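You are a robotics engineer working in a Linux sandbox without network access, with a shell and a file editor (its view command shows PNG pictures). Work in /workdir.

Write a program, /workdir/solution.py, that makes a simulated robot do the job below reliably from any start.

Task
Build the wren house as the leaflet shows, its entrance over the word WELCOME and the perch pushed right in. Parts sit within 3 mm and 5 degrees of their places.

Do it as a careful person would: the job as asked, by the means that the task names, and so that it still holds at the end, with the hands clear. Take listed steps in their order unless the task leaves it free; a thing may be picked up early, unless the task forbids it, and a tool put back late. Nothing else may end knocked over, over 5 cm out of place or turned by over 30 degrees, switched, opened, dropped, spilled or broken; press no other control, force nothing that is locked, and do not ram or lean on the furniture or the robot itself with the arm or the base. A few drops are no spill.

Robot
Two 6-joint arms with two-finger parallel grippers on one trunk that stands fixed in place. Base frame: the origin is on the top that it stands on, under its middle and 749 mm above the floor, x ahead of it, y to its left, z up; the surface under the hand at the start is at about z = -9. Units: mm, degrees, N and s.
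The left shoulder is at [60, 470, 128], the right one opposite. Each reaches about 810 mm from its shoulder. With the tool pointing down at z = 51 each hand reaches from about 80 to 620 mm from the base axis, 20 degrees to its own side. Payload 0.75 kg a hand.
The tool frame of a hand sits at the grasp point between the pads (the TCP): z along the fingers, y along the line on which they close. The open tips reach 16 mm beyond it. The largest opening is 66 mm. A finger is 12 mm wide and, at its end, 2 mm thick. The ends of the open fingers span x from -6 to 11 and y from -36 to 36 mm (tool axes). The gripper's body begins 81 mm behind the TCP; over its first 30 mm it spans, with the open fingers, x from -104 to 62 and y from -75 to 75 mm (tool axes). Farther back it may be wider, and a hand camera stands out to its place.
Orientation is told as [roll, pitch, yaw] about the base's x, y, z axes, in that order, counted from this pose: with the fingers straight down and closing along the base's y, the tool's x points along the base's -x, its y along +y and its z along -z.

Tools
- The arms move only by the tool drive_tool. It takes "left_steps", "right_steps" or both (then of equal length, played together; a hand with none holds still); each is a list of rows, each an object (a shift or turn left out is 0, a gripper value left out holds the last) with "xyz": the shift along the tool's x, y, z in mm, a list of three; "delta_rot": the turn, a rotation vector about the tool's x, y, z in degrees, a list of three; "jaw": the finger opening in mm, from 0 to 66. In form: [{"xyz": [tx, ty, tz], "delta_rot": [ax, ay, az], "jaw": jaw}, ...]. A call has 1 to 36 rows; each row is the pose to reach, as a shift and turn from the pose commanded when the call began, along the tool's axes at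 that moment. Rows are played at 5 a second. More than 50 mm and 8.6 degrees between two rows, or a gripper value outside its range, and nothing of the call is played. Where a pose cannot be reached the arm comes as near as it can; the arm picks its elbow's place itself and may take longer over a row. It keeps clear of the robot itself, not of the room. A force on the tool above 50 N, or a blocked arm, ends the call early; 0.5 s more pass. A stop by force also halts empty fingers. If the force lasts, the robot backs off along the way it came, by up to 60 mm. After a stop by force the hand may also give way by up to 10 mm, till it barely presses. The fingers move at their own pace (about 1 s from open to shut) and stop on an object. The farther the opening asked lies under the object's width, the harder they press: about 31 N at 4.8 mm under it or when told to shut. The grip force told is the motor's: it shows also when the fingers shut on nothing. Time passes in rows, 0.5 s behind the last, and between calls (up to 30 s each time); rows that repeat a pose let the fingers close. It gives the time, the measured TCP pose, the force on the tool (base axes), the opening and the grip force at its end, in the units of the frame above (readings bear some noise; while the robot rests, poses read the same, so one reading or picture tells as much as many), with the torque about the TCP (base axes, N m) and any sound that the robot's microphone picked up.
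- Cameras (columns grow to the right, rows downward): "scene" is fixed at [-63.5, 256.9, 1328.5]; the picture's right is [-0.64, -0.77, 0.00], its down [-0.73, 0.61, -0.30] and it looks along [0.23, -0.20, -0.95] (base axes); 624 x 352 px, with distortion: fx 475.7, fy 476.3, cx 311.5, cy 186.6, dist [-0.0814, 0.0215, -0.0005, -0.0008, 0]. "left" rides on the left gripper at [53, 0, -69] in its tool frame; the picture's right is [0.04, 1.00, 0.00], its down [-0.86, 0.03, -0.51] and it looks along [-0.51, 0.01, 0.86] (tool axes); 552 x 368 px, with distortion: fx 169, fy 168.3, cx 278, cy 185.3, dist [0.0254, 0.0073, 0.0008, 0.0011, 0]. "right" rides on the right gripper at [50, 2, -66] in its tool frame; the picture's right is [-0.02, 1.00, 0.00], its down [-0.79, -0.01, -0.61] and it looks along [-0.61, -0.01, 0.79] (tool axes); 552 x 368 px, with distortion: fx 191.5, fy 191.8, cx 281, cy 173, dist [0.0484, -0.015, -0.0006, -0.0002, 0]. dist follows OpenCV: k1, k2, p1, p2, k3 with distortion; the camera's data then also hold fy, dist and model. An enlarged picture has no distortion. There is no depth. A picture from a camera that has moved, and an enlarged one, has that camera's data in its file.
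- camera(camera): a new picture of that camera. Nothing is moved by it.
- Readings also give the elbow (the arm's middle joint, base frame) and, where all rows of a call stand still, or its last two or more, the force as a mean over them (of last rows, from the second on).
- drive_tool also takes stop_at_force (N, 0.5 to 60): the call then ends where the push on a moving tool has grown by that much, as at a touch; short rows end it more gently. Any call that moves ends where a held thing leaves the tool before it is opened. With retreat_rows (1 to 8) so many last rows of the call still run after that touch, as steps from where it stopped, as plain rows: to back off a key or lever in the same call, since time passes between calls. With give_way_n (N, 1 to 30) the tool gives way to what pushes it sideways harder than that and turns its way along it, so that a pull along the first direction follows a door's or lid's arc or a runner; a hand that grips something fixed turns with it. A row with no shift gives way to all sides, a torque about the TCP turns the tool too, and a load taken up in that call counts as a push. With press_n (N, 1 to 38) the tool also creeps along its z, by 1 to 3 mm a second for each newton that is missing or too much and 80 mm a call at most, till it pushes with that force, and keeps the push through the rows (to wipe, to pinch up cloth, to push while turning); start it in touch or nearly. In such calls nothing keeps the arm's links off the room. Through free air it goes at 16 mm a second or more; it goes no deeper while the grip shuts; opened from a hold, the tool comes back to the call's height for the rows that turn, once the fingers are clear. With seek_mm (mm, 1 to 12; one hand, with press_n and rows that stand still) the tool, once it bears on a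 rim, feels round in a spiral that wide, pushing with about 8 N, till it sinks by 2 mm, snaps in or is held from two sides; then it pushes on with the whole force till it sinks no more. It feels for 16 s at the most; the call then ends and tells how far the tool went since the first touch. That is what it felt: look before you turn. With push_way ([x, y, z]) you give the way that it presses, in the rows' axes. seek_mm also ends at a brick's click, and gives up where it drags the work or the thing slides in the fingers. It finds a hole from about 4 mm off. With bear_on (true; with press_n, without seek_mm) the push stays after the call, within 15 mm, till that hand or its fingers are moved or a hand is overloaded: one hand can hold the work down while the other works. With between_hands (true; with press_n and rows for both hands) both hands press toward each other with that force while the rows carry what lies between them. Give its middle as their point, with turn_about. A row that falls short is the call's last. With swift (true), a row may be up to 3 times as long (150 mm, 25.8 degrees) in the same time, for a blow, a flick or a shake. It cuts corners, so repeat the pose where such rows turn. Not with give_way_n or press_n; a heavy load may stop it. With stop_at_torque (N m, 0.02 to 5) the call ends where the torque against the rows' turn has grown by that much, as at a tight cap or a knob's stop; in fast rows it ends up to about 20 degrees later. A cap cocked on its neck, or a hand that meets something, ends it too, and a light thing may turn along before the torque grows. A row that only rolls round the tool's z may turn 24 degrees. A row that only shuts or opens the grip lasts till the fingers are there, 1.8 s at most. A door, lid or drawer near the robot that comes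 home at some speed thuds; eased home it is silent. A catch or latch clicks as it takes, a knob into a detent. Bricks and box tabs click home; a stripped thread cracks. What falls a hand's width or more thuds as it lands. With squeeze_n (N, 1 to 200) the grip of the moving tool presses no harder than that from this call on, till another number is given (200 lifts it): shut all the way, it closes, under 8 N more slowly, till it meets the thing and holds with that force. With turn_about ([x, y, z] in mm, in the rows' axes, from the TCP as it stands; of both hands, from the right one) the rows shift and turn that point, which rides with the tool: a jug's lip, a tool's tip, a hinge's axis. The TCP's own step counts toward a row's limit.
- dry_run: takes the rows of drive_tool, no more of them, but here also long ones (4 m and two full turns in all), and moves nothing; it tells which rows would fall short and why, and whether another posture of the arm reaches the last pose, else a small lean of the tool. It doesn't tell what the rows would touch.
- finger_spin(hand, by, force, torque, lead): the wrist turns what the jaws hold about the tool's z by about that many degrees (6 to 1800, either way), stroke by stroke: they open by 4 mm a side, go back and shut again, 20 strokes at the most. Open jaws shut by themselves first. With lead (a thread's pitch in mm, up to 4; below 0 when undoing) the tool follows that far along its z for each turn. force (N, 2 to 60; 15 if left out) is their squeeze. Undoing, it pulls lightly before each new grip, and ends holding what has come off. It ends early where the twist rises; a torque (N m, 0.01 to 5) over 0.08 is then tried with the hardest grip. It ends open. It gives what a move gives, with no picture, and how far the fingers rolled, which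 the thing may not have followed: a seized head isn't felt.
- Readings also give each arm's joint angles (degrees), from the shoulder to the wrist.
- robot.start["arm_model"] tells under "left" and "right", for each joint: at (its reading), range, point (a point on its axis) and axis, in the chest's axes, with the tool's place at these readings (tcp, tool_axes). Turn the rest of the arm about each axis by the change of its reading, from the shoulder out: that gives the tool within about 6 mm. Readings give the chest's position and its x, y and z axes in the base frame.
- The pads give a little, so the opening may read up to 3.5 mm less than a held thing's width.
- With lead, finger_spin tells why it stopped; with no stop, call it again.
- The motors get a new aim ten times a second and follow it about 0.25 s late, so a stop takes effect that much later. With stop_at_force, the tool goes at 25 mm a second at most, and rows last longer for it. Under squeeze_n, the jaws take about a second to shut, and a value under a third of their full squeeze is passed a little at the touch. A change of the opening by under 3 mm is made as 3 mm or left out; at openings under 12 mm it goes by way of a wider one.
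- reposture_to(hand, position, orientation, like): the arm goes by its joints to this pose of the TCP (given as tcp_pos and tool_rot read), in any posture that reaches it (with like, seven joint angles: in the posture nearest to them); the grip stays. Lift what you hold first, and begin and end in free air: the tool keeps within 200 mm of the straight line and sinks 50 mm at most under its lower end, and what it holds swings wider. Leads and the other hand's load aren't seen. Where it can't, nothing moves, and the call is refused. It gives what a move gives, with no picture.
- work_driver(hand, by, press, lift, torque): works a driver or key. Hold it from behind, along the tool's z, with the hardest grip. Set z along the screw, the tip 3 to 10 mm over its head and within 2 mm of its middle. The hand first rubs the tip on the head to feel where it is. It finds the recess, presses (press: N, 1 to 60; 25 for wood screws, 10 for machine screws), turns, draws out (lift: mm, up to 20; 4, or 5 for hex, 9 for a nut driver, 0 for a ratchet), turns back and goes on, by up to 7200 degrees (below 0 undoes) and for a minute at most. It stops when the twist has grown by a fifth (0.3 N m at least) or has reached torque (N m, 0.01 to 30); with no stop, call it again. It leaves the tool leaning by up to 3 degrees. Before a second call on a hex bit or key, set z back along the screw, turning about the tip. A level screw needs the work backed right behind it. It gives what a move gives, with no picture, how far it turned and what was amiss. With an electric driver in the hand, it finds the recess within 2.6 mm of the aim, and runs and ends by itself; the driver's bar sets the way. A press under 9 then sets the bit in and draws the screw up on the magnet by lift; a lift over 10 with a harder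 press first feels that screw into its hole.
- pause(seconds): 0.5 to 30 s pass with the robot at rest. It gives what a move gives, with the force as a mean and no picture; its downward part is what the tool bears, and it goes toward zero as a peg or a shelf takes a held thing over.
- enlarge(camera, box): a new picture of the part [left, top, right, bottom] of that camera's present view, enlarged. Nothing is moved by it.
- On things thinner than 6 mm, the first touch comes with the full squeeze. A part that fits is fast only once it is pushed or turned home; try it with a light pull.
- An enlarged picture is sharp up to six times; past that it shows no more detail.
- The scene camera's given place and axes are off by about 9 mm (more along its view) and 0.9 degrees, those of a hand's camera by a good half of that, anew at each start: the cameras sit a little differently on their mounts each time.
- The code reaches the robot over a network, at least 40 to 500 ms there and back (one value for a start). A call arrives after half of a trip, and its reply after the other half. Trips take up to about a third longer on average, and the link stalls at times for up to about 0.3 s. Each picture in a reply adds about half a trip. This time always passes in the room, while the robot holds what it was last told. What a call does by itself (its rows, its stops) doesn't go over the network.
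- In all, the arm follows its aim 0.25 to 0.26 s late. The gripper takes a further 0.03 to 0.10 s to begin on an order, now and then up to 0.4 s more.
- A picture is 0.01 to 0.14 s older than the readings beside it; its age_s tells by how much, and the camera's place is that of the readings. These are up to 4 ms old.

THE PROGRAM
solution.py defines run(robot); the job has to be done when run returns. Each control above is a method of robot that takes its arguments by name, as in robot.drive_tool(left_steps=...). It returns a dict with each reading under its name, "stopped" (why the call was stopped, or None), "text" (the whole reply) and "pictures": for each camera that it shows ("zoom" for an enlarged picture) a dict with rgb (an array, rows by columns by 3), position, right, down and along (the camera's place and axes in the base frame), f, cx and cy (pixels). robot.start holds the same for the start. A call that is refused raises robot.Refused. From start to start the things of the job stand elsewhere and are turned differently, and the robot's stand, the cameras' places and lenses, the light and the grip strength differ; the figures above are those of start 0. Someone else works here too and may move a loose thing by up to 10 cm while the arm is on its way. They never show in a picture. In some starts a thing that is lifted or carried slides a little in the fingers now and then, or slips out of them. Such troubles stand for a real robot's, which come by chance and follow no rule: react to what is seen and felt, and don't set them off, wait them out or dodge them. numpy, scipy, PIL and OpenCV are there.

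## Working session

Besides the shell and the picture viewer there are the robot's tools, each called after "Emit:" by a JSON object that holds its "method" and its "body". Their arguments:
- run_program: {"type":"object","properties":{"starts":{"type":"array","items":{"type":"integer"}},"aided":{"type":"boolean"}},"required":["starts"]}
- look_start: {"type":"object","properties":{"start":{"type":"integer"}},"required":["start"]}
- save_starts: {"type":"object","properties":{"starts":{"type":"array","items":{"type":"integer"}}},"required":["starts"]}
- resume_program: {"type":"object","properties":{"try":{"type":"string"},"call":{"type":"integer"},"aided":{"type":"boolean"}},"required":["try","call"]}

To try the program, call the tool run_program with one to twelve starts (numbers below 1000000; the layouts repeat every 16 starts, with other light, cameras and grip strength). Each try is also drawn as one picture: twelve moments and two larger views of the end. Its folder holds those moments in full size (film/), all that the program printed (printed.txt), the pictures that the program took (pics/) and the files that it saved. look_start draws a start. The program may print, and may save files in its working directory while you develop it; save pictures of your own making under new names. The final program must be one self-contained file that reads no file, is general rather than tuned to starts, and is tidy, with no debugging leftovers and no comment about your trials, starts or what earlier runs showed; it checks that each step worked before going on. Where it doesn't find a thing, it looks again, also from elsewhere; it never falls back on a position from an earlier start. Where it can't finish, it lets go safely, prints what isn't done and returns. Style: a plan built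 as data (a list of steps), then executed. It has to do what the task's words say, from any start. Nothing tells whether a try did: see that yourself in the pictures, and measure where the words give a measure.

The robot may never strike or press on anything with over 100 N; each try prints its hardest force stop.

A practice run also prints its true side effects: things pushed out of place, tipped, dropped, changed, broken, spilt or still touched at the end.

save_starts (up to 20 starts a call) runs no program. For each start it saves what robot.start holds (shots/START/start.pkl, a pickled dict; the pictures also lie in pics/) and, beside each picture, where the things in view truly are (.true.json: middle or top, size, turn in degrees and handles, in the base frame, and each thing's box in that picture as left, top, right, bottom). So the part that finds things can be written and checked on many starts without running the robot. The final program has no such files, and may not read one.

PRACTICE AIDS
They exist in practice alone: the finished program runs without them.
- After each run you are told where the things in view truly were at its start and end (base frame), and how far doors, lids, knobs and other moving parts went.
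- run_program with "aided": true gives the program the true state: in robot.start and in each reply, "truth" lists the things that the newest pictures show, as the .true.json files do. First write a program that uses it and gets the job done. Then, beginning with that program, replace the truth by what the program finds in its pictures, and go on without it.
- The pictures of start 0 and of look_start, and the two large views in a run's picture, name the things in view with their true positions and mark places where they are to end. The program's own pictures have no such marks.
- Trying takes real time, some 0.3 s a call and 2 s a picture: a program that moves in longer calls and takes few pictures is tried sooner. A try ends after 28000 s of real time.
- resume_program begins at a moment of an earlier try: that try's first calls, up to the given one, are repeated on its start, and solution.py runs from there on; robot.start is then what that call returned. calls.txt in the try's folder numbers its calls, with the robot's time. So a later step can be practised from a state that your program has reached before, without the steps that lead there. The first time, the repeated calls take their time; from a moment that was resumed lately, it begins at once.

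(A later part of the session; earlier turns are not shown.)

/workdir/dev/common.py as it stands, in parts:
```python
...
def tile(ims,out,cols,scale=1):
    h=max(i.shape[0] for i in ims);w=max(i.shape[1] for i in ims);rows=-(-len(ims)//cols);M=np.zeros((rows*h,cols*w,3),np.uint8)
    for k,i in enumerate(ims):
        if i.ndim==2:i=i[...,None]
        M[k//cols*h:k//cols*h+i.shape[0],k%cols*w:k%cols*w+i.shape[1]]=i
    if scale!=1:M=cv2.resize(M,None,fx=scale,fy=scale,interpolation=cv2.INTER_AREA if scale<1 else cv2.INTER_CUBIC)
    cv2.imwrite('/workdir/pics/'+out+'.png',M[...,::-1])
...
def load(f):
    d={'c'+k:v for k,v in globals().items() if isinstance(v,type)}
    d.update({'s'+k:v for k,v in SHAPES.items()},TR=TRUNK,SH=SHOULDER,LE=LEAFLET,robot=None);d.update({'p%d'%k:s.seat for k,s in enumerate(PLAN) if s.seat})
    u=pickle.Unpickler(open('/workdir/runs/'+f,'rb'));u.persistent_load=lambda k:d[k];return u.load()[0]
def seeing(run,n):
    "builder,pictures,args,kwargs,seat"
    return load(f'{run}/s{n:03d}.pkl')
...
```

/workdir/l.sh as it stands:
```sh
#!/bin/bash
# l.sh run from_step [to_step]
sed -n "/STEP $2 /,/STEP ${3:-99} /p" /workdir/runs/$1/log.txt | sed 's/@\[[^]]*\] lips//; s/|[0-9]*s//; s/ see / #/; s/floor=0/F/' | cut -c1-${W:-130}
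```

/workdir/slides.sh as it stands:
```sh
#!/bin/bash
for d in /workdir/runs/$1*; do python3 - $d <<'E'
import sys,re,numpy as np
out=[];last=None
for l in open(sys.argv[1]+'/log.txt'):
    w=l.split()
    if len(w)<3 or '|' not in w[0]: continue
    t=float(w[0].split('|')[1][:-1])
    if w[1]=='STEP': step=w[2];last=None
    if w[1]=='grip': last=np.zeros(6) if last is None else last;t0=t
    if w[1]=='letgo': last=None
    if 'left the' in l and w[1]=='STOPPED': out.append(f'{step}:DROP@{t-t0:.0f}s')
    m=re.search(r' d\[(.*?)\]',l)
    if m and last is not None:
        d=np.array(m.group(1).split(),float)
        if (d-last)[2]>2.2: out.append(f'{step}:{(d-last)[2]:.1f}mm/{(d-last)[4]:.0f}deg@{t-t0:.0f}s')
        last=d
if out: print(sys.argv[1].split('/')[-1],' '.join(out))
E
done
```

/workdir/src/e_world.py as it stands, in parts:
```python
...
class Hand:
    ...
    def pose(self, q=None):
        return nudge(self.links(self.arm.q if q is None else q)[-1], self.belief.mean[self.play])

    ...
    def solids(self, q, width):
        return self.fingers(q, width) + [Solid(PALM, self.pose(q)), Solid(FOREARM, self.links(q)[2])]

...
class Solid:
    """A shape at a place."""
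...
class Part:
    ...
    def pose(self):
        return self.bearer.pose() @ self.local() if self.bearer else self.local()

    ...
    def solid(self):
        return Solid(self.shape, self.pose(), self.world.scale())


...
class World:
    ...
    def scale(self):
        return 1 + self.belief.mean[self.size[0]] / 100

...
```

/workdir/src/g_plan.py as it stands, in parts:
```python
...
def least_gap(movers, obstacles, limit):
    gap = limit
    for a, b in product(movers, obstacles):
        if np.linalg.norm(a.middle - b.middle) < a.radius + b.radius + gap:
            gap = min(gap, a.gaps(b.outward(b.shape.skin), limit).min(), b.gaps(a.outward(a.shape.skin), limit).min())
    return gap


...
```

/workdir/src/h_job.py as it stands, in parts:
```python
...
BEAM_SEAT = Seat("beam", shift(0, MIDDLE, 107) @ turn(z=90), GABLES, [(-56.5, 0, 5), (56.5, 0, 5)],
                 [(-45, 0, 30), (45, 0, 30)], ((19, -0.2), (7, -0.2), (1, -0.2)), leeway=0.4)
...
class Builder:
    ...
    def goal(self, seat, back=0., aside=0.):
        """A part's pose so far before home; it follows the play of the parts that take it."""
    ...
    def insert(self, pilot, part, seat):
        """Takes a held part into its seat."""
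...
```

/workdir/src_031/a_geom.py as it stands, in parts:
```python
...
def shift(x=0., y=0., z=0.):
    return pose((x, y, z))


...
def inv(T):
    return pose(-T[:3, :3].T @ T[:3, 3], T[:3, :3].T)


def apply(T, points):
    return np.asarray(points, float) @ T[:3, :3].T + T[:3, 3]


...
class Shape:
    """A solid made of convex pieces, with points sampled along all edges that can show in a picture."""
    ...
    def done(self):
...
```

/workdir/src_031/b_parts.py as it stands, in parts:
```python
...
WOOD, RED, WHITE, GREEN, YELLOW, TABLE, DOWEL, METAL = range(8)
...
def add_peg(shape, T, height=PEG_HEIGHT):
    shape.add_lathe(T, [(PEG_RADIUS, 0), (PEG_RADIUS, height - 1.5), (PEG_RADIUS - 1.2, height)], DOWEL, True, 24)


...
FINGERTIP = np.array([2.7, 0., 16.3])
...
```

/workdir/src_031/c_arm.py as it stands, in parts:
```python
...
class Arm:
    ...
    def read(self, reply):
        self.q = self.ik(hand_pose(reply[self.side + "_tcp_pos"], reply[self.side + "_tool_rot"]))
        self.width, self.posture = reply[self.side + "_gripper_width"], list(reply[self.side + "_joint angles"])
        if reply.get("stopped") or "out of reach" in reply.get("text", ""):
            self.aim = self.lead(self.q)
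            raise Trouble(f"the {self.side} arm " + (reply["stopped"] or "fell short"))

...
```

```bash
cd /workdir/dev && cat > t30.py <<'E'
from common import *
import re
for d in sorted(glob.glob('/workdir/runs/03[03]_*')):
    run=d.split('/')[-1]
    step=None;last=None;out=[]
    L=open(d+'/log.txt').read().splitlines()
    for i,l in enumerate(L):
        w=l.split()
        if len(w)<2: continue
        if w[1]=='STEP': step=int(w[2])
        if w[1]=='letgo' and step in(11,12):
            ns=[int(x.split()[2]) for x in L[:i] if x.split()[1]=='see']
            b,pics,a,k,seat=seeing(run,ns[-2])
            pil=[p for p in b.pilots if p.load()][0]
            beam=b.fitted[BEAM_SEAT]
            peg=Shape(WHITE);add_peg(peg,shift(z=30));peg.paint=DOWEL;peg.done()
            pg=Solid(peg,beam.pose(),b.world.scale())
            g=[least_gap(pil.hand.solids(pil.arm.q,pil.arm.width+e)[:2],[s],20.) for s in (beam.solid(),pg) for e in(0,7)]
            out.append(np.round(g,1))
    print(run,*out)
E
python3 t30.py; python3 - <<'E'
import sys;sys.path.insert(0,'/workdir/dev')
from common import *
ims=[]
for n in(144,145):
    b,pics,a,k,seat=seeing('033_start98',n)
    ims+=[p.rgb for p in pics]
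tile(ims,'a',2,1.2)
E
```

```text
030_start30 [5.2 2.  6.8 5.6] [4.5 1.5 8.1 6.6]
030_start32 [5.  1.9 6.5 5.4] [4.9 1.8 6.9 5.9]
030_start33 [7.1 4.  7.1 6. ] [5.6 2.9 6.3 4.7]
030_start35 [4.3 1.2 8.  6.1] [3.6 0.4 7.4 6.1]
030_start37
030_start38
030_start40
030_start57 [5.1 2.  7.1 6. ] [5.5 2.6 6.5 5. ]
030_start59 [4.6 1.4 7.1 6. ] [4.  0.8 7.3 6.2]
030_start61 [4.3 1.2 6.8 5.3] [3.8 0.9 8.4 6.8]
033_start101 [4.6 1.4 7.4 5.9] [3.3 0.1 7.  5.9]
033_start103 [3.9 0.8 7.2 5.6] [3.7 0.5 6.7 5.6]
033_start104 [4.5 1.4 7.4 6.2] [6.8 4.2 7.  5.9]
033_start106 [4.8 1.6 8.1 6.4] [4.5 1.4 7.9 6.3]
033_start108 [4.1 0.9 6.4 5.2] [3.4 0.3 6.6 5.3]
033_start110 [6.9 3.7 8.9 7.6] [4.8 1.6 7.5 6.1]
033_start111 [4.1 0.9 7.7 5.6] [3.9 0.8 7.8 6.6]
033_start96
033_start98 [5.2 2.  7.  5.9] [3.3 0.2 6.4 5.3] [5.9 2.8 6.3 5.3]
033_start99 [4.9 1.7 6.9 5.8] [4.8 1.7 8.7 7.1]
```

View /workdir/pics/a.png

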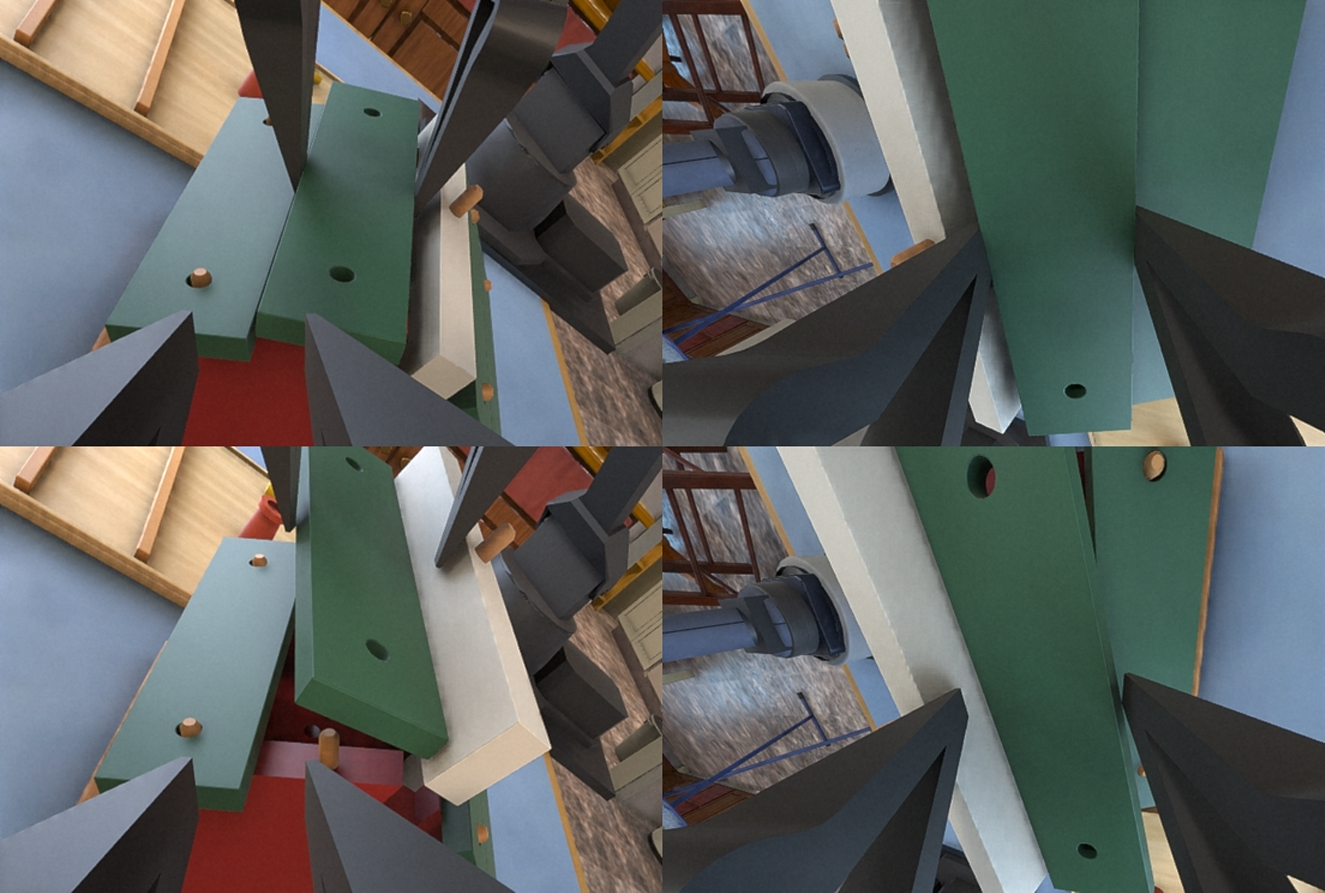

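```bash
cd /workdir && grep -l "left the tool" runs/0[12]*/log.txt runs/030*/log.txt runs/033*/log.txt | while read f; do echo $f $(awk '/STEP/{s=$3} /STOPPED.*left the tool/{print "step",s,$5,$6}' $f); done; for r in 023 024 025 026 027 028 029 030 031 032; do ./slides.sh $r | cut -c1-150; done; W=150 ./l.sh 033_start103 4 5 | head -12;  W=150 ./l.sh 033_start111 1 2; W=150 ./l.sh 033_start110 1 2
```

```text
runs/024_start5/log.txt step 12 hand): the
runs/024_start8/log.txt step 10 row 18
runs/033_start96/log.txt step 3 row 8
023_start0 7:2.6mm/4deg@148s 14:3.3mm/35deg@106s
023_start4 4:35.7mm/26deg@45s
024_start3 14:2.5mm/-2deg@22s 14:2.8mm/0deg@23s
024_start5 3:3.4mm/-0deg@11s 6:8.1mm/0deg@12s 8:5.9mm/3deg@48s 11:3.1mm/0deg@20s 12:3.8mm/0deg@22s 12:13.1mm/0deg@25s 12:DROP@28s
024_start6 12:3.0mm/0deg@19s 14:3.6mm/2deg@27s
024_start8 4:5.8mm/9deg@9s 8:4.0mm/4deg@199s 10:DROP@13s 14:6.2mm/2deg@24s 14:7.6mm/1deg@23s 14:4.2mm/9deg@24s
026_start8 14:3.7mm/4deg@50s
027_start8 14:5.2mm/2deg@2s 14:2.6mm/3deg@39s
029_start12 2:3.4mm/0deg@13s 6:7.8mm/0deg@12s 8:4.2mm/0deg@13s 8:4.1mm/1deg@92s 10:2.5mm/0deg@14s 11:3.9mm/0deg@10s 12:3.7mm/-6deg@18s
029_start18 14:2.8mm/-4deg@93s
029_start20 14:2.4mm/-1deg@16s 14:9.4mm/-4deg@136s 14:2.9mm/-0deg@12s
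029_start7 2:4.3mm/0deg@25s
030_start33 3:6.4mm/0deg@41s 4:2.4mm/2deg@10s 11:4.0mm/0deg@25s 12:4.2mm/-0deg@14s
030_start40 3:3.6mm/1deg@11s 6:2.6mm/28deg@13s 6:3.1mm/-0deg@139s
030_start57 2:4.5mm/0deg@12s 6:3.7mm/0deg@13s 11:2.3mm/0deg@12s
030_start61 3:3.9mm/0deg@10s 6:4.7mm/-0deg@12s 8:4.2mm/0deg@32s 9:6.6mm/-2deg@11s 14:4.3mm/-2deg@80s
031_start30 14:7.4mm/-40deg@14s
031_start33 3:3.6mm/-0deg@63s 5:3.4mm/4deg@16s 7:4.9mm/1deg@12s
031_start37 3:4.0mm/0deg@12s 3:3.0mm/0deg@36s
031_start38 7:2.7mm/0deg@10s
031_start40 7:4.8mm/1deg@34s 10:3.9mm/-0deg@16s 12:2.6mm/0deg@18s
032_start33 4:3.2mm/4deg@27s 8:2.7mm/-0deg@15s
032_start35 14:16.0mm/-2deg@48s 14:2.3mm/1deg@44s 14:2.5mm/2deg@28s 14:6.6mm/-1deg@28s 14:2.5mm/-1deg@30s 14:2.8mm/0deg@28s
032_start38 2:2.5mm/0deg@16s 3:4.3mm/0deg@11s 3:5.8mm/-0deg@37s 5:7.4mm/8deg@14s 6:4.2mm/0deg@30s 6:3.8mm/0deg@49s 13:5.6mm/-0deg@9s 14:2.5mm/-2deg@14
032_start40 14:5.2mm/-2deg@13s 14:3.1mm/2deg@17s
239 STEP 4 first lower side board real 491 cpu 56
239 grasp left 8.4 jaw 31 tip [19.4  0.  29.1] z [ 0.  0. -1.] q [ -61.   37.   68.    0.   77. -154.]
245 #31 board=0.93 @[350.1 304. 6.7 87.9]
248 #32 board=0.93 @[350.2 304.1 6.8 87.9]
250 #33 Wboard=0.89 @[350.5 307.6 4.6 87.4]
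250 TROUBLE the board isn't where it was
255 grasp left 8.4 jaw 31 tip [19.4  0.  29.1] z [ 0.  0. -1.] q [ -61.   37.   68.    0.   77. -154.]
259 #34 board=0.94 @[349.9 302.9 4.7 88. ]
262 #35 board=0.94 @[350.1 302.5 4.8 88.1]
264 #36 board=0.92 @[349.7 302.9 5.7 88.3]
266 grip 9.6
270 #37 F.78 @[253.3 -20.7 17.3 0.2]
78 STEP 1 lay the floor within reach of both hands real 199 cpu 44
84 #1 WWF.27 @[347.5 -23.4 13.6 -91.4]
84 TROUBLE the floor isn't where it was
96 TROUBLE the right hand finds no place to look from
96 TROUBLE the right hand finds no place to look from
174 DID refind [ -0.    1.    0.  271.7  -1.   -0.    0.  -21.2   0.   -0.    1.   13.6]
184 #2 F.89 @[272. -21.3 13.6 -91.4]
187 #3 F.88 @[272.1 -21.3 13.6 -91.5]
193 #4 F.81 @[272.1 -20.9 13.6 -91.5]
195 grip 5.3
198 #5 WWF.71 @[270.2 -24.6 45.2 -91.6]
204 #6 F.72 @[254.7 -1. 43.5 -0. ]
210 #7 F.84 @[254.6 -1.7 13.4 -0.1]
210 STEP 2 plain gable onto the back pegs real 443 cpu 67
78 STEP 1 lay the floor within reach of both hands real 223 cpu 45
84 #1 F.94 @[384.3 -20.8 9.3 85.4]
87 #2 F.89 @[384. -21.1 9.3 85.5]
94 #3 WWF.72 @[384. -20.7 9.3 85.5]
96 grip 5.5
99 #4 WWF.63 @[383.8 -20.9 44.6 85.8]
105 #5 F.79 @[253.9 -0.8 42.4 0.4]
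113 #6 F.85 @[253.6 -0.7 9.2 0.1]
113 STEP 2 plain gable onto the back pegs real 301 cpu 48
```

```bash
cd /workdir/dev && cat calls.py; python3 calls.py 033_start96 159 166 | cut -c1-200; python3 calls.py 033_start98 160 168 | cut -c1-200; ls ../runs/033_start96/film
```

```text
import pickle,sys,numpy as np
np.set_printoptions(suppress=True,precision=1,linewidth=200)
f=open(f'/workdir/runs/{sys.argv[1]}/rec.pkl','rb');pickle.load(f);a,b=int(sys.argv[2]),int(sys.argv[3]);k=int(sys.argv[4]) if len(sys.argv)>4 else 0
while k<b:
    try: name,kw,r=pickle.load(f)
    except EOFError: break
    k+=1
    if k<a or name in('enlarge','camera'): continue
    side=kw.get('hand') or ('left' if 'left_steps' in kw else 'right')
    what=np.array(kw['position']) if name=='reposture_to' else f"{len(kw[side+'_steps'])}rows {np.array(kw[side+'_steps'][-1]['xyz'])}"
    print(k,round(r['t'],1),side[0],name[:3],what,'->',np.array(r[side+'_tcp_pos']),np.array(r[side+'_tool_rot']),'F',np.array(r[side+'_force']).round(),r[side+'_gripper_width'])
159 211.5 l dri 3rows [ 0.5  1.1 -6.4] -> [366.4 227.9 111.3] [ -3.    7.9 -90.1] F [ 0.  1. -2.] 36.3
160 213.6 l dri 6rows [0. 0. 0.] -> [366.4 227.9 111.3] [ -3.    7.9 -90.1] F [-2.  0.  1.] 15.5
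161 216.2 l dri 8rows [  6.2  -1.4 -51.4] -> [367.  227.5 155.9] [ -3.2   7.9 -90.4] F [ 1. -0.  1.] 0.0
162 217.4 l dri 3rows [0. 0. 0.] -> [367.  227.5 155.9] [ -3.2   7.9 -90.4] F [ 2. -1.  2.] 0.0
163 218.7 l dri 3rows [0. 0. 0.] -> [367.  227.5 155.9] [ -3.2   7.9 -90.4] F [ 2. -2.  3.] 5.9
164 220.9 l dri 8rows [ -4.   -1.  -37.8] -> [366.2 219.7 191.5] [ -3.6   8.2 -91. ] F [-8.  8. -5.] 5.9
165 222.4 l dri 5rows [  4.8  -1.8 -28.6] -> [366.7 219.2 220.7] [ -3.8   8.2 -91.6] F [-9.  6. -7.] 5.9
166 224.8 r dri 9rows [-48.9 101.  -73.5] -> [317.8 -79.8 227.4] [ 53.7 -20.4  44.6] F [ 0.  0. -7.] 21.5
160 224.7 l dri 3rows [ 2.1  2.2 -5.7] -> [351.3 221.  110.2] [  4.1  30.6 -78.5] F [-1.  0. -1.] 36.5
161 226.9 l dri 6rows [0. 0. 0.] -> [351.2 221.5 110.5] [  4.1  30.7 -78.4] F [-3.  3.  0.] 15.8
162 229.1 l dri 8rows [ 26.5   3.4 -45.1] -> [350.8 221.5 153.2] [  3.9  31.1 -78.5] F [ 1. -1. -8.] 15.4
163 231.1 r dri 6rows [ 94.4 -18.7 -68.6] -> [ 310.5 -191.5   91.6] [ 52.1 -15.4  48.4] F [10.  5. -4.] 20.9
164 231.9 r rep [ 309.9 -191.4  101. ] -> [ 310.4 -191.6   91.6] [ 52.1 -15.3  48.4] F [11.  5. -4.] 20.9
166 237.4 l dri 21rows [-228.1 -149.6 -151. ] -> [248.4 -74.4 157.7] [   3.2   32.1 -176.1] F [  3. -23.   2.] 15.4
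167 238.3 l rep [249.6 -73.3 178.8] -> [248.5 -74.5 157.5] [   3.2   32.1 -176.1] F [  3. -27.   4.] 15.4
00_0s.png
01_28s.png
02_51s.png
03_76s.png
04_126s.png
05_161s.png
06_193s.png
07_241s.png
08_288s.png
09_356s.png
10_420s.png
11_528s.png
```

```bash
cd /workdir
cp -r src src_033; cat src/e_world.py
```

```text
# ---------------------------------------------------------------- what is where

def twists(origin, axes=np.eye(3)):
    """The motion (about the base origin) of a mm along and a degree about each of three axes through a point."""
    spin = np.radians(axes)
    return np.block([[axes, np.cross(origin, spin.T).T], [np.zeros((3, 3)), spin]])


class Belief:
    """A Kalman filter over everything that isn't known exactly."""

    def __init__(self):
        self.mean, self.cov = np.zeros(0), np.zeros((0, 0))

    def add(self, sigmas):
        slots = len(self.mean) + np.arange(len(sigmas))
        self.mean, self.cov = np.pad(self.mean, (0, len(sigmas))), np.pad(self.cov, (0, len(sigmas)))
        self.loosen(slots, sigmas)
        return slots

    def loosen(self, slots, sigmas, keep=1.):
        self.mean[slots] *= keep
        self.cov[slots] *= keep
        self.cov[:, slots] *= keep
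        spread = np.diag(sigmas) if np.ndim(sigmas) == 1 else sigmas
        self.cov[np.ix_(slots, slots)] += spread @ spread.T

    def columns(self, slots, block):
        full = np.zeros((len(block), len(self.mean)))
        full[:, slots] = block
        return full

    def posterior(self, H):
        cov = np.linalg.solve(np.eye(len(H)) + self.cov @ H, self.cov)
        return (cov + cov.T) / 2

    def step(self, prior, H, g):
        """One Gauss-Newton step on normal equations that were set up at the present mean."""
        self.mean = prior + self.posterior(H) @ (g + H @ (self.mean - prior))


class Hand:
    """Where an arm's tool and camera truly are: the readings, corrected by what the pictures have shown."""

    PLAY = np.array([0.6, 0.6, 0.6, 0.15, 0.15, 0.15])

    def __init__(self, belief, arm):
        self.belief, self.arm = belief, arm
        self.base = belief.add([3., 3., 3., 0.3, 0.3, 0.3])
        self.joints = belief.add([0.4, 0.6, 0.8, 3.5, 3.5, 3.5])
        self.play = belief.add(self.PLAY)
        self.mount = belief.add([3.5, 3.5, 4., 0.4, 0.4, 0.4])
        self.seen_at, self.cast = arm.q, np.zeros(2)

    def stand(self):
        return nudge(pose(self.arm.shoulder), self.belief.mean[self.base]) @ pose(-self.arm.shoulder)

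    def links(self, q):
        stand = self.stand()
        return [stand @ T for T in self.arm.links(q + self.belief.mean[self.joints])]

    def pose(self, q=None):
        return nudge(self.links(self.arm.q if q is None else q)[-1], self.belief.mean[self.play])

    def joints_for(self, T):
        play = self.belief.mean[self.play]
        return self.arm.ik(inv(self.stand()) @ nudge(T, -play)) - self.belief.mean[self.joints]

    def motions(self, q=None):
        links = self.links(self.arm.q if q is None else q)
        joints = [twists(T[:3, 3], T[:3, :3])[:, k] for T, k in zip(links, (5, 4, 4, 5, 4, 5))]
        block = np.c_[twists(self.arm.shoulder), np.transpose(joints), twists(links[-1][:3, 3])]
        return self.belief.columns(np.r_[self.base, self.joints, self.play], block)

    def lens(self):
        return nudge(self.arm.told_mount, self.belief.mean[self.mount])

    def camera(self, q=None):
        return self.pose(q) @ self.lens()

    def camera_motions(self, q):
        return self.motions(q) + self.belief.columns(self.mount, twists(self.camera(q)[:3, 3], self.pose(q)[:3, :3]))

    def fingers(self, q, width):
        return [Solid(shape, self.pose(q) @ shift(y=side * width / 2)) for side, shape in FINGERS.items()]

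    def solids(self, q, width):
        return self.fingers(q, width) + [Solid(PALM, self.pose(q)), Solid(FOREARM, self.links(q)[2])]

    def arrive(self, q):
        """What the correction leaves unexplained changes with the posture."""
        mm, degrees = apart(self.arm.fk(self.seen_at), self.arm.fk(q))
        way = (mm + 2 * degrees) / 120.
        keep = np.exp(-way ** 2 - 0.3 * way)
        self.belief.loosen(self.play, self.PLAY * np.sqrt(1 - keep ** 2), keep)
        self.seen_at = q


class Solid:
    """A shape at a place."""

    def __init__(self, shape, T, scale=1.):
        self.shape, self.T, self.scale = shape, T, scale
        self.middle, self.radius = self.outward(shape.middle), shape.radius * scale

    def outward(self, points):
        return apply(self.T, points * self.scale)

    def inward(self, points):
        return apply(inv(self.T), points) / self.scale

    def lowest(self):
        return self.outward(self.shape.hull)[:, 2].min()

    def hides(self, eye, points):
        eye = self.inward(eye)
        rays = self.inward(points) - eye
        lengths = np.linalg.norm(rays, axis=1)
        rays, towards = unit(rays), self.shape.middle - eye
        near = np.flatnonzero(towards @ towards - (rays @ towards) ** 2 < self.shape.radius ** 2)
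        hidden = np.zeros(len(points), bool)
        if len(near):
            planes, starts = self.shape.planes, self.shape.starts
            slopes = rays[near] @ planes[:, :3].T + 1e-12
            cuts = -(planes[:, :3] @ eye + planes[:, 3] + 0.03) / slopes
            enter = np.maximum.reduceat(np.where(slopes < 0, cuts, 0), starts, 1)
            leave = np.minimum.reduceat(np.where(slopes > 0, cuts, 1e9), starts, 1)
            hidden[near] = ((enter < leave) & (enter < lengths[near, None] - 0.2)).any(1)
        return hidden

    def gaps(self, points, limit):
        """At least how far each point is from the solid, up to the limit."""
        local, gaps = self.inward(points), np.full(len(points), float(limit))
        near = (abs(local - self.shape.middle) < self.shape.half + limit).all(1)
        if near.any():
            heights = local[near] @ self.shape.planes[:, :3].T + self.shape.planes[:, 3]
            gaps[near] = np.minimum(np.maximum.reduceat(heights, self.shape.starts, 1).min(1) * self.scale, limit)
        return gaps

    def overlaps(self, other):
        return any((a.gaps(b.outward(b.shape.core), 1) < 0).mean() > 0.15 for a, b in ((self, other), (other, self)))


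RESTING = np.array([4., 4., 4., 0.3, 0.3, 3.])          # how well a part is known that has just been spotted
FALLEN = np.array([4., 4., 4., 4., 4., 3.])             # and one that may lean on something
NUDGED = np.array([1., 1., 0.05, 0.02, 0.02, 0.6])      # how a thing on the work top may have moved
GRIPPED = np.array([1.5, 0.7, 1.5, 1.5, 3., 1.5])       # how well a part's place in the fingers is known
SEATED = np.array([0.3, 0.3, 0.3, 0.3, 0.3, 0.3])       # the play of a part in its seat


class Part:
    """A part of the kit. Its bearer is a hand, the house's floor, or None for the work top."""

    def __init__(self, world, kind):
        self.world, self.belief, self.kind = world, world.belief, kind
        self.slots = self.belief.add(np.ones(6))
        self.put(None, pose(), np.ones(6))

    @property
    def shape(self):
        return SHAPES[self.kind]

    def put(self, bearer, T, sigmas, pivot=None):
        """Believes the part at T, give or take sigmas along and about the pivot's axes; both in the bearer's frame."""
        self.bearer, self.shown = bearer, 0.85
        self.pivot = pose(T[:3, 3]) if pivot is None else pivot
        self.rest = inv(self.pivot) @ T
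        self.loosen(sigmas, 0.)

    def loosen(self, sigmas, keep=1.):
        spread = np.diag(sigmas)
        if self.kind in ROUND:
            spread[3:] -= np.outer(self.rest[:3, 2], self.rest[:3, 2]) @ spread[3:]
        self.belief.loosen(self.slots, spread, keep)

    def local(self):
        return self.pivot @ nudge(pose(), self.belief.mean[self.slots]) @ self.rest

    def pose(self):
        return self.bearer.pose() @ self.local() if self.bearer else self.local()

    def motions(self):
        T = (self.bearer.pose() if self.bearer else pose()) @ self.pivot @ pose(self.belief.mean[self.slots[:3]])
        own = self.belief.columns(self.slots, twists(T[:3, 3], T[:3, :3]))
        return own + self.bearer.motions() if self.bearer else own

    def family(self):
        return [self] + [part for part in self.world.parts if part.bearer is self]

    def on_work_top(self):
        return self.solid().lowest() < self.world.table + 3.5

    def between_rails(self):
        racked = self.kind in WALLS and self.bearer is None and self.local()[2, 2] > 0.9
        return racked & (self.shape.points[:, 2] < RAIL_HEIGHT)

    def solid(self):
        return Solid(self.shape, self.pose(), self.world.scale())


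class Outline:
    """The edges of a part that a picture ought to show, and the edges that it does show near them."""

    SPACING, MOST = 5., 260
    QUIRKS = np.array([0.08, 0.08, 0.08, 0.06, 0.06, 0.06, 0.15, 0.5])     # errors that all its points share

    def __init__(self, picture, part, screens):
        self.picture, self.part = picture, part
        shape, solid, camera = part.shape, part.solid(), picture.camera()
        M = inv(camera) @ solid.T
        view = unit(solid.inward(camera[:3, 3]) - shape.points)
        a, b = (view * shape.n1).sum(1), (view * shape.n2).sum(1)
        keep = np.flatnonzero(((a * b < 0) | shape.sharp & (np.minimum(a, b) > 0.08)) & ~part.between_rails())
        seen = apply(M, shape.points[keep] * solid.scale)
        along = picture.project(seen + shape.STEP * shape.tangents[keep] @ M[:3, :3].T) - picture.project(seen)
        length = np.linalg.norm(along, axis=1) * picture.shows(seen, 5)
        chosen = shape.rank[keep] < length / max(self.SPACING, length.sum() / self.MOST)
        keep, seen, along = keep[chosen], seen[chosen], along[chosen]
        for screen in screens:
            chosen = ~screen.hides(camera[:3, 3], apply(camera, seen))
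            keep, seen, along = keep[chosen], seen[chosen], along[chosen]
        self.points, self.paints, self.rim = shape.points[keep], shape.paints[keep], (a * b)[keep] < 0
        self.uv, self.along = picture.project(seen), unit(along)
        self.across = self.along[:, ::-1] * (-1, 1)
        out = shape.n1[keep] + shape.n2[keep]
        self.across *= np.where(((picture.project(seen + 0.2 * out @ M[:3, :3].T) - self.uv) * self.across).sum(1) < 0, -1, 1)[:, None]
        side = unit(np.cross(view[keep], shape.tangents[keep]))
        lean = (side * out).sum(1)
        bevel = shape.bevel * (self.paints == shape.paint)
        self.points = self.points - side * (bevel * np.where(self.rim, lean - np.sign(lean), 0.3 * lean))[:, None]
        self.trust = np.where(self.rim, 1., 1 / (1 + 2 * bevel))

    def __len__(self):
        return len(self.points)

    def linearize(self):
        """How far each point has moved across its edge, and how that changes with the part's motion, size and bulge."""
        picture, solid, camera = self.picture, self.part.solid(), self.picture.camera()
        places = solid.outward(self.points)
        seen = apply(inv(camera), places)
        uv = picture.project(seen)
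        slope = np.stack([((picture.project(seen + 0.01 * axis) - uv) * self.across).sum(1) * 100 for axis in camera[:3, :3]], 1)
        centre = places.mean(0)
        self.drift = ((uv - self.uv) * self.across).sum(1)
        self.J = np.c_[slope, np.radians(np.cross(places - centre, slope)),
                       (slope * (places - solid.T[:3, 3])).sum(1) / 100, self.rim]
        motions = self.part.motions() - picture.hand.camera_motions(picture.q)
        self.chain = np.vstack([np.linalg.solve(twists(centre), motions), self.part.belief.columns(self.part.world.size, [[1.], [0.]])])

    def search(self, reach):
        """Finds the steps in colour within reach (pixels) of each point."""
        picture, self.reach = self.picture, reach
        offsets = np.arange(-reach - 4, reach + 5)
        line = self.uv[:, None] + offsets[None, :, None] * self.across[:, None]
        strips = [picture.sample(picture.smooth, line + k * self.along[:, None]) for k in (-2.2, -0.7, 0.7, 2.2)]
        colour, sideways = sum(strips) / 4, (strips[3] - strips[0])[:, 4:-4] / 2.2
        rise = np.linalg.norm(colour[:, 4:-2] - colour[:, 2:-4], axis=-1)
        before, here, after = rise[:, :-2], rise[:, 1:-1], rise[:, 2:]
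        self.offsets = offsets[4:-4] + np.clip(0.5 * (before - after) / np.minimum(before - 2 * here + after, -1e-6), -0.5, 0.5)
        clear = (here - np.linalg.norm(sideways, axis=-1) - 1.) / (colour[:, 4:-4].mean(-1) + 40)
        inner, outer = (picture.likeness(c, self.paints[:, None]) for c in (colour[:, 1:-7], colour[:, 7:-1]))
        fitting = np.where(self.rim[:, None], inner * (1 - 0.5 * outer), 0.6 * np.maximum(inner, outer))
        self.evidence = ((here > before) & (here >= after)) * np.clip(clear / 0.1, 0, 1) * (0.25 + 0.75 * fitting)

    def match(self, tolerance):
        """The miss to the likeliest edge at each point, and that edge's weight."""
        miss = self.offsets - self.drift[:, None]
        weight = self.evidence / (1 + (miss / tolerance) ** 2) ** 2
        best = weight.argmax(1)[:, None]
        return np.take_along_axis(miss, best, 1)[:, 0], np.take_along_axis(weight, best, 1)[:, 0]

    def equations(self, tolerance, slack):
        miss, weight = self.match(tolerance)
        weighed = self.J.T * weight * self.trust / (0.5 * tolerance) ** 2
        H, g = weighed @ self.J, weighed @ miss
        doubt = np.linalg.inv(np.eye(8) + H * (self.QUIRKS + np.pad(slack, (0, 2))) ** 2)
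        return self.chain.T @ doubt @ H @ self.chain, self.chain.T @ doubt @ g

    def hits(self, tolerance=1.5):
        return (((abs(self.offsets - self.drift[:, None]) < tolerance) * self.evidence).max(1) / 0.5).clip(0, 1)


class World:
    """The hands and the parts, kept in step with the pictures."""

    def __init__(self, robot):
        self.robot, self.belief = robot, Belief()
        self.left, self.right = self.hands = [Hand(self.belief, Arm(robot, side)) for side in ("left", "right")]
        self.size = self.belief.add([5.])
        self.parts, self.probe, self.table = [], Part(self, "pot"), -5.
        self.fixtures = [Solid(TRUNK, pose())] + [Solid(SHOULDER, pose(hand.arm.shoulder)) for hand in self.hands]

    def scale(self):
        return 1 + self.belief.mean[self.size[0]] / 100

    def other(self, hand):
        return self.right if hand is self.left else self.left

    def outlines(self, pictures, parts):
        solids, outlines = [part.solid() for part in dict.fromkeys(self.parts + parts)], []
        for picture in pictures:
            screens = picture.hand.fingers(picture.q, picture.width) + solids
            screens += self.other(picture.hand).solids(*picture.other_arm)
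            outlines += [Outline(picture, part, screens) for part in parts if picture.may_show(part.solid())]
        outlines = [outline for outline in outlines if len(outline) >= 6]
        for outline in outlines:
            outline.linearize()
        return outlines

    def spread(self, outline, cov):
        """By how many pixels the outline may be off."""
        return np.sqrt(np.percentile(((outline.J @ (outline.chain @ cov @ outline.chain.T)) * outline.J).sum(1), 90) + 1e-9)

    def align(self, pictures, part):
        """Searches the whole range in which a part (with all it bears) may lie for the place where its edges show."""
        belief, random = self.belief, np.random.default_rng(0)
        slots = np.r_[part.slots, self.size]
        root = np.linalg.cholesky(belief.cov[np.ix_(slots, slots)] + 1e-6 * np.eye(7))
        start = belief.mean[slots].copy()
        for width in (1.3, 0.4):
            outlines = self.outlines(pictures, part.family())
            if not outlines:
                return
            J = np.vstack([o.J @ o.chain[:, slots] for o in outlines]) @ root
            reach = int(np.clip(2.5 * width * np.percentile(np.linalg.norm(J, axis=1), 90), 5, 70))
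            for outline in outlines:
                outline.search(reach)
            evidence = np.pad(np.vstack([o.evidence for o in outlines]), ((0, 0), (20, 20))).astype(np.float32)
            stride = 1 + len(J) // 600
            J, evidence = J[::stride], evidence[::stride]
            gone = np.linalg.solve(root, belief.mean[slots] - start)
            best = np.zeros((1, 7))
            for blur in np.geomspace(max(reach / 7, 1.5), 1., 8):
                jitter = width * 7 * blur / reach * (1 if len(best) == 1 else 0.3)
                guesses = np.vstack([best, best[random.integers(len(best), size=700)] + random.normal(0, jitter, (700, 7))])
                soft = np.max([np.roll(evidence, k, 1) * np.exp(-0.5 * (k / blur) ** 2) for k in range(-int(2 * blur), int(2 * blur) + 1)], 0)
                columns = np.clip(np.rint(J @ guesses.T) + reach + 20, 0, soft.shape[1] - 1).astype(int)
                scores = np.take_along_axis(soft, columns, 1).sum(0) - 0.002 * len(J) * ((guesses + gone) ** 2).sum(1)
                best = guesses[np.argsort(-scores)[:25]]
            belief.mean[slots] += root @ best[0]

    def see(self, pictures, loose=(), parts=None):
        """Fits the belief to pictures; tells for each part, with all it bears, which share of the edges shows."""
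        belief = self.belief
        for picture in pictures:
            picture.hand.arrive(picture.q)
        roaming = any(abs(picture.q - picture.hand.seen_at).max() > 1 for picture in pictures)
        prior = belief.mean.copy()
        for part in loose:
            self.align(pictures, part)
        cov = belief.cov.copy()
        for part in loose:
            cov[part.slots] = cov[:, part.slots] = 0
        for last in (False, True):
            outlines = self.outlines(pictures, self.parts if parts is None else parts)
            spreads = [1.5 if last else np.clip(1.5 * self.spread(o, cov), 2.5, 10) for o in outlines]
            for outline, spread in zip(outlines, spreads):
                outline.search(int(2 * (spread + roaming) + 1))
            for progress in (0., 1.) if last else (0., 0.3, 0.6, 0.9):
                H, g = np.zeros_like(cov), np.zeros_like(prior)
                for outline, spread in zip(outlines, spreads):
                    more = outline.equations(spread ** (1 - progress) * 1.2 ** progress + roaming, Hand.PLAY * roaming)
                    H, g = H + more[0], g + more[1]
                belief.step(prior, H, g)
                for outline in outlines:
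                    outline.linearize()
        belief.cov = belief.posterior(H)
        hits = defaultdict(list)
        for outline in outlines:
            for owner in (outline.part, outline.part.bearer):
                hits[owner].extend(outline.hits())
        return defaultdict(float, {part: sum(found) / (len(found) + 5) for part, found in hits.items()})

    def track(self, pictures, doubts):
        """Follows parts that may have moved so many times as far as usual, and farther if they then show less well."""
        belief, tries = self.belief, []
        for picture in pictures:
            picture.hand.arrive(picture.q)
        mean, cov, poor = belief.mean, belief.cov, []
        for wide in (0, 3, 8):
            belief.mean, belief.cov = mean.copy(), cov.copy()
            for part, doubt in doubts.items():
                more = wide * (part in poor)
                part.loosen(GRIPPED * (doubt + more) if part.bearer else NUDGED * (doubt + more) + 0.6 * bool(more))
                for rider in part.family()[1:]:
                    rider.loosen(SEATED / 4 * (doubt + min(more, 3)) * (1, 1, 1, 1 + 2 * (rider.kind in GABLES), 1, 1))
            shown = self.see(pictures, list(doubts))
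            tries.append((sum(shown[part] for part in doubts) - 0.03 * np.sqrt(wide), belief.mean, belief.cov, shown))
            poor += [part for part in doubts if shown[part] < part.shown - 0.12]
            if all(shown[part] >= part.shown - 0.12 for part in poor):
                break
        _, belief.mean, belief.cov, shown = max(tries, key=lambda result: result[0])
        for part in doubts:
            part.shown = max((part.shown + shown[part]) / 2, 0.7)
        return shown
```

```bash
cd /workdir && sed -n '/^RESTS/,$p' src/f_survey.py | sed '/^def entrance_shows/,/^def find_again/{/^def find_again/!d}' | head -190
```

```text
RESTS = {"floor": [rot()], "slat": [rot()], "board": [rot(), rot(x=90)], "perch": [rot(x=-90), rot(x=90)],
         **dict.fromkeys((*GABLES, "beam", "pot"), [rot(), rot(x=90), rot(x=-90)])}


def take_stock(world, pictures):
    """Finds the parts that aren't known yet; tells the kinds of which some are still missing."""
    def wanted(kind, count):
        return count - sum(part.kind == kind for part in world.parts)

    chart, again = Chart(pictures), bool(world.parts)
    for kind, count, heights in STOCK:
        rests = RESTS[kind][:3 if again or kind == "perch" else 1]
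        solids = find(world, chart, kind, wanted(kind, count), rests, heights) if wanted(kind, count) else []
        if solids and not world.parts:
            world.belief.loosen(world.size, [1.], 0.)
            world.belief.mean[world.size] = 100 * (np.median([solid.scale for solid in solids]) - 1)
            world.table = np.median([solid.lowest() for solid in solids]) - np.median(heights)
        for solid in solids:
            part = Part(world, kind)
            part.put(None, solid.T, RESTING)
            world.parts.append(part)
            chart.blot(solid)
    world.see(pictures)
    for part in world.parts:
        if part.kind in TWO_FACED:
            face_right(world, pictures, part)
    world.see(pictures)
    world.parts = [part for part in world.parts if borne_out(world, pictures, part)]
    return [kind for kind, count, _ in STOCK if wanted(kind, count)]


def find_again(world, pictures, part):
    """Searches the pictures for a loose part that has been lost; tells whether it was found."""
    was, chart = part.pose(), Chart(pictures)
    world.parts.remove(part)
    for known in world.parts:
        if known.shape.paint == part.shape.paint or known.kind != "floor":
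            chart.blot(known.solid())
    solids = find(world, chart, part.kind, 1, RESTS[part.kind], (1, 7, 13, 19), FALLEN)
    world.parts.append(part)
    for solid in solids:
        part.put(None, solid.T, FALLEN / 2, pose(solid.middle))
        world.see(pictures)
        if part.kind in TWO_FACED:
            face_right(world, pictures, part)
            part.loosen(FALLEN / 6)
            world.see(pictures)
        if borne_out(world, pictures, part):
            return True
    part.put(None, was, RESTING)
    return False


def find_house(world, pictures, floor):
    """Tries the floor, with all that it bears, at all places near the one where it was."""
    start, views, trials = floor.pose(), best_views(pictures[::2], floor.solid(), 3), []
    for x, y, angle in product(range(-90, 91, 30), range(-90, 91, 30), (-25, 0, 25)):
        floor.put(None, nudge(start, np.array([x, y, 0, 0, 0, angle])), NUDGED * 12)
        world.align(views, floor)
        trials.append((backing(world, views, floor), floor.pose()))
    share, T = max(trials, key=lambda trial: trial[0])
    floor.put(None, T if share > 0.55 else start, NUDGED * 3)
    if share > 0.55:
        world.see(pictures)
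    return share > 0.55


def free_ground(chart, parts, table):
    """For each cell of the chart, how far it is from anything but the work top and the parts that lie right on it."""
    grid = plan_grid(chart.STEP, table + 10)
    free = (chart.slice(table + 10)[0][..., WOOD] < 0.45) & (chart.slice(table + 10)[0][..., TABLE] > 0.25)
    gaps = np.min([part.solid().gaps(grid.reshape(-1, 3), 30) for part in parts if part.on_work_top()], 0).reshape(free.shape)
    specks, fringes = (cv2.morphologyEx((free | (gaps < 7)).astype(np.uint8), cv2.MORPH_CLOSE, np.ones((n, n))) for n in (3, 9))
    free = np.where(gaps < 25, fringes, specks)
    return chart.STEP * (cv2.distanceTransform(free, cv2.DIST_L2, 5) - cv2.distanceTransform(1 - free, cv2.DIST_L2, 5))


def leaflet(chart, floor, table):
    """The leaflet, found by the line behind the house's floor at which white begins."""
    grid, shares = plan_grid(chart.STEP, table), chart.slice(table)[0]
    white = cv2.blur(shares[..., WHITE] - shares[..., TABLE], (31, 11))
    rise = (np.roll(white, -6, 0) - np.roll(white, 6, 0)) * (grid[..., 0] > floor[0] + 60)
    columns = [abs(grid[0, :, 1] - floor[1] - y).argmin() for y in (-60, 60)]
    a, b = (grid[rise[:, j].argmax(), j] for j in columns)
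    angle = np.clip(np.degrees((a[0] - b[0]) / 120), -12, 12)
    return [Solid(LEAFLET, pose((a + b) / 2, rot(z=angle)))] if rise[:, columns].max(0).min() > 0.15 else []
```

```bash
cd /workdir/dev && python3 calls.py 033_start98 745 753 | cut -c1-200; python3 calls.py 033_start98 709 715 | cut -c1-200; cat > t31.py <<'E'
from common import *
for d in sorted(glob.glob('/workdir/runs/033_*')):
    run=d.split('/')[-1]
    f=open(d+'/rec.pkl','rb');pickle.load(f);R=[None]
    while 1:
        try:R.append(pickle.load(f))
        except EOFError:break
    step=None;out=[]
    L=open(d+'/log.txt').read().splitlines()
    for i,l in enumerate(L):
        w=l.split()
        if len(w)<2: continue
        if w[1]=='STEP': step=int(w[2])
        if w[1]=='letgo' and step in(11,12):
            ns=[(int(x.split()[2]),int(x.split('|')[0])) for x in L[:i] if x.split()[1]=='see']
            n,c=ns[-2]
            b,pics,a,k,seat=seeing(run,n)
            pil=[p for p in b.pilots if p.load()][0];beam=b.fitted[BEAM_SEAT];low=[p.solid() for p in b.fitted.values() if p.kind=='slat']
            g=[];w0=pil.arm.width;G=inv(b.goal(seat))
            for j in(0,1,2):
                if j: pil.arm.read(R[c+j][2])
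                g.append(least_gap(pil.solids()[:2],[beam.solid()],20.))
            out.append(f'{np.round(g,1)} dw{pil.arm.width-w0:.1f} tip{np.round(apply(G@pil.hand.pose(),FINGERTIP),1)} low{least_gap(pil.solids()[:2],low,20.):.1f}')
    print(run[9:],*out)
E
python3 t31.py
```

```text
746 897.7 r rep [293.1 -10.6 156.8] -> [294.7 -10.9 138.4] [-25.1  10.  -94.4] F [14. 19.  2.] 39.3
749 899.9 r dri 3rows [-0.2  3.7  4.8] -> [294.5 -10.7 137.9] [-25.1  10.1 -94.5] F [2. 3. 0.] 39.3
750 901.4 r dri 3rows [0. 0. 0.] -> [292.3  -9.9 139.7] [-25.4  10.2 -94.6] F [2. 3. 1.] 45.4
751 903.4 r dri 7rows [  8.9   7.9 -34.7] -> [315.1  -8.7 170.7] [-25.3  10.1 -94.8] F [-15. -17.  -8.] 46.7
709 848.6 r rep [218.1   0.3 148.4] -> [216.   -0.3 144.8] [-27.   -0.8  91.7] F [1. 0. 5.] 39.3
712 850.8 r dri 3rows [-1.1 -2.5 -7.2] -> [216.4  -0.3 145. ] [-27.2  -0.8  91.7] F [ 2.  1. -0.] 39.3
713 852.2 r dri 3rows [0. 0. 0.] -> [216.3  -0.3 145. ] [-27.2  -0.8  91.7] F [-0.  2. -0.] 46.4
714 854.3 r dri 7rows [ -2.    2.4 -48.4] -> [193.5  -0.5 177.1] [-27.1  -0.9  91.7] F [ 0.  0. -7.] 46.4
101 [4.6 4.3 1.3] dw7.0 tip[-0.6  0.6  6.4] low1.4 [ 3.3  3.2 -0.2] dw7.0 tip[  0.1 -12.5   5.8] low0.1
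103 [3.9 4.2 1.1] dw7.0 tip[-0.2  0.5  6.3] low0.6 [3.7 3.8 0.8] dw7.0 tip[  0.2 -13.1   7.1] low0.2
104 [4.5 4.5 1.4] dw7.2 tip[-0.9 -0.5  6. ] low0.5 [6.8 6.7 4.2] dw6.8 tip[-0.8  1.9 15.2] low7.6
106 [4.8 4.9 2.3] dw6.8 tip[-0.8  0.5  7.3] low1.9 [4.5 4.  1.3] dw6.8 tip[ -0.3 -13.    9.1] low2.2
108 [4.1 4.2 0.9] dw7.1 tip[-0.5 -0.1  6.3] low1.5 [3.4 3.3 0.2] dw7.2 tip[-0.1 -0.5  6.5] low0.4
110 [6.9 6.7 3.6] dw6.9 tip[ 0.1  0.8 10.8] low5.3 [4.8 4.6 1.7] dw6.9 tip[0.5 1.1 8.8] low1.6
111 [4.1 4.2 0.9] dw7.0 tip[ 0.5 -0.7  7.7] low2.6 [3.9 4.  0.9] dw7.0 tip[ -0.2 -12.2   6.7] low0.2
96
98 [5.2 4.9 1.8] dw7.1 tip[-0.2  0.8  7.4] low1.7 [ 3.3  3.3 -1.6] dw6.1 tip[-2.8  1.8  6.3] low0.8 [5.9 5.8 2.6] dw7.1 tip[-0.5  0.  11.2] low4.2
99 [4.9 4.3 1. ] dw7.0 tip[0.2 1.2 6.9] low1.0 [4.8 4.7 1.5] dw7.0 tip[ -0.1 -12.7   8.4] low0.7
```

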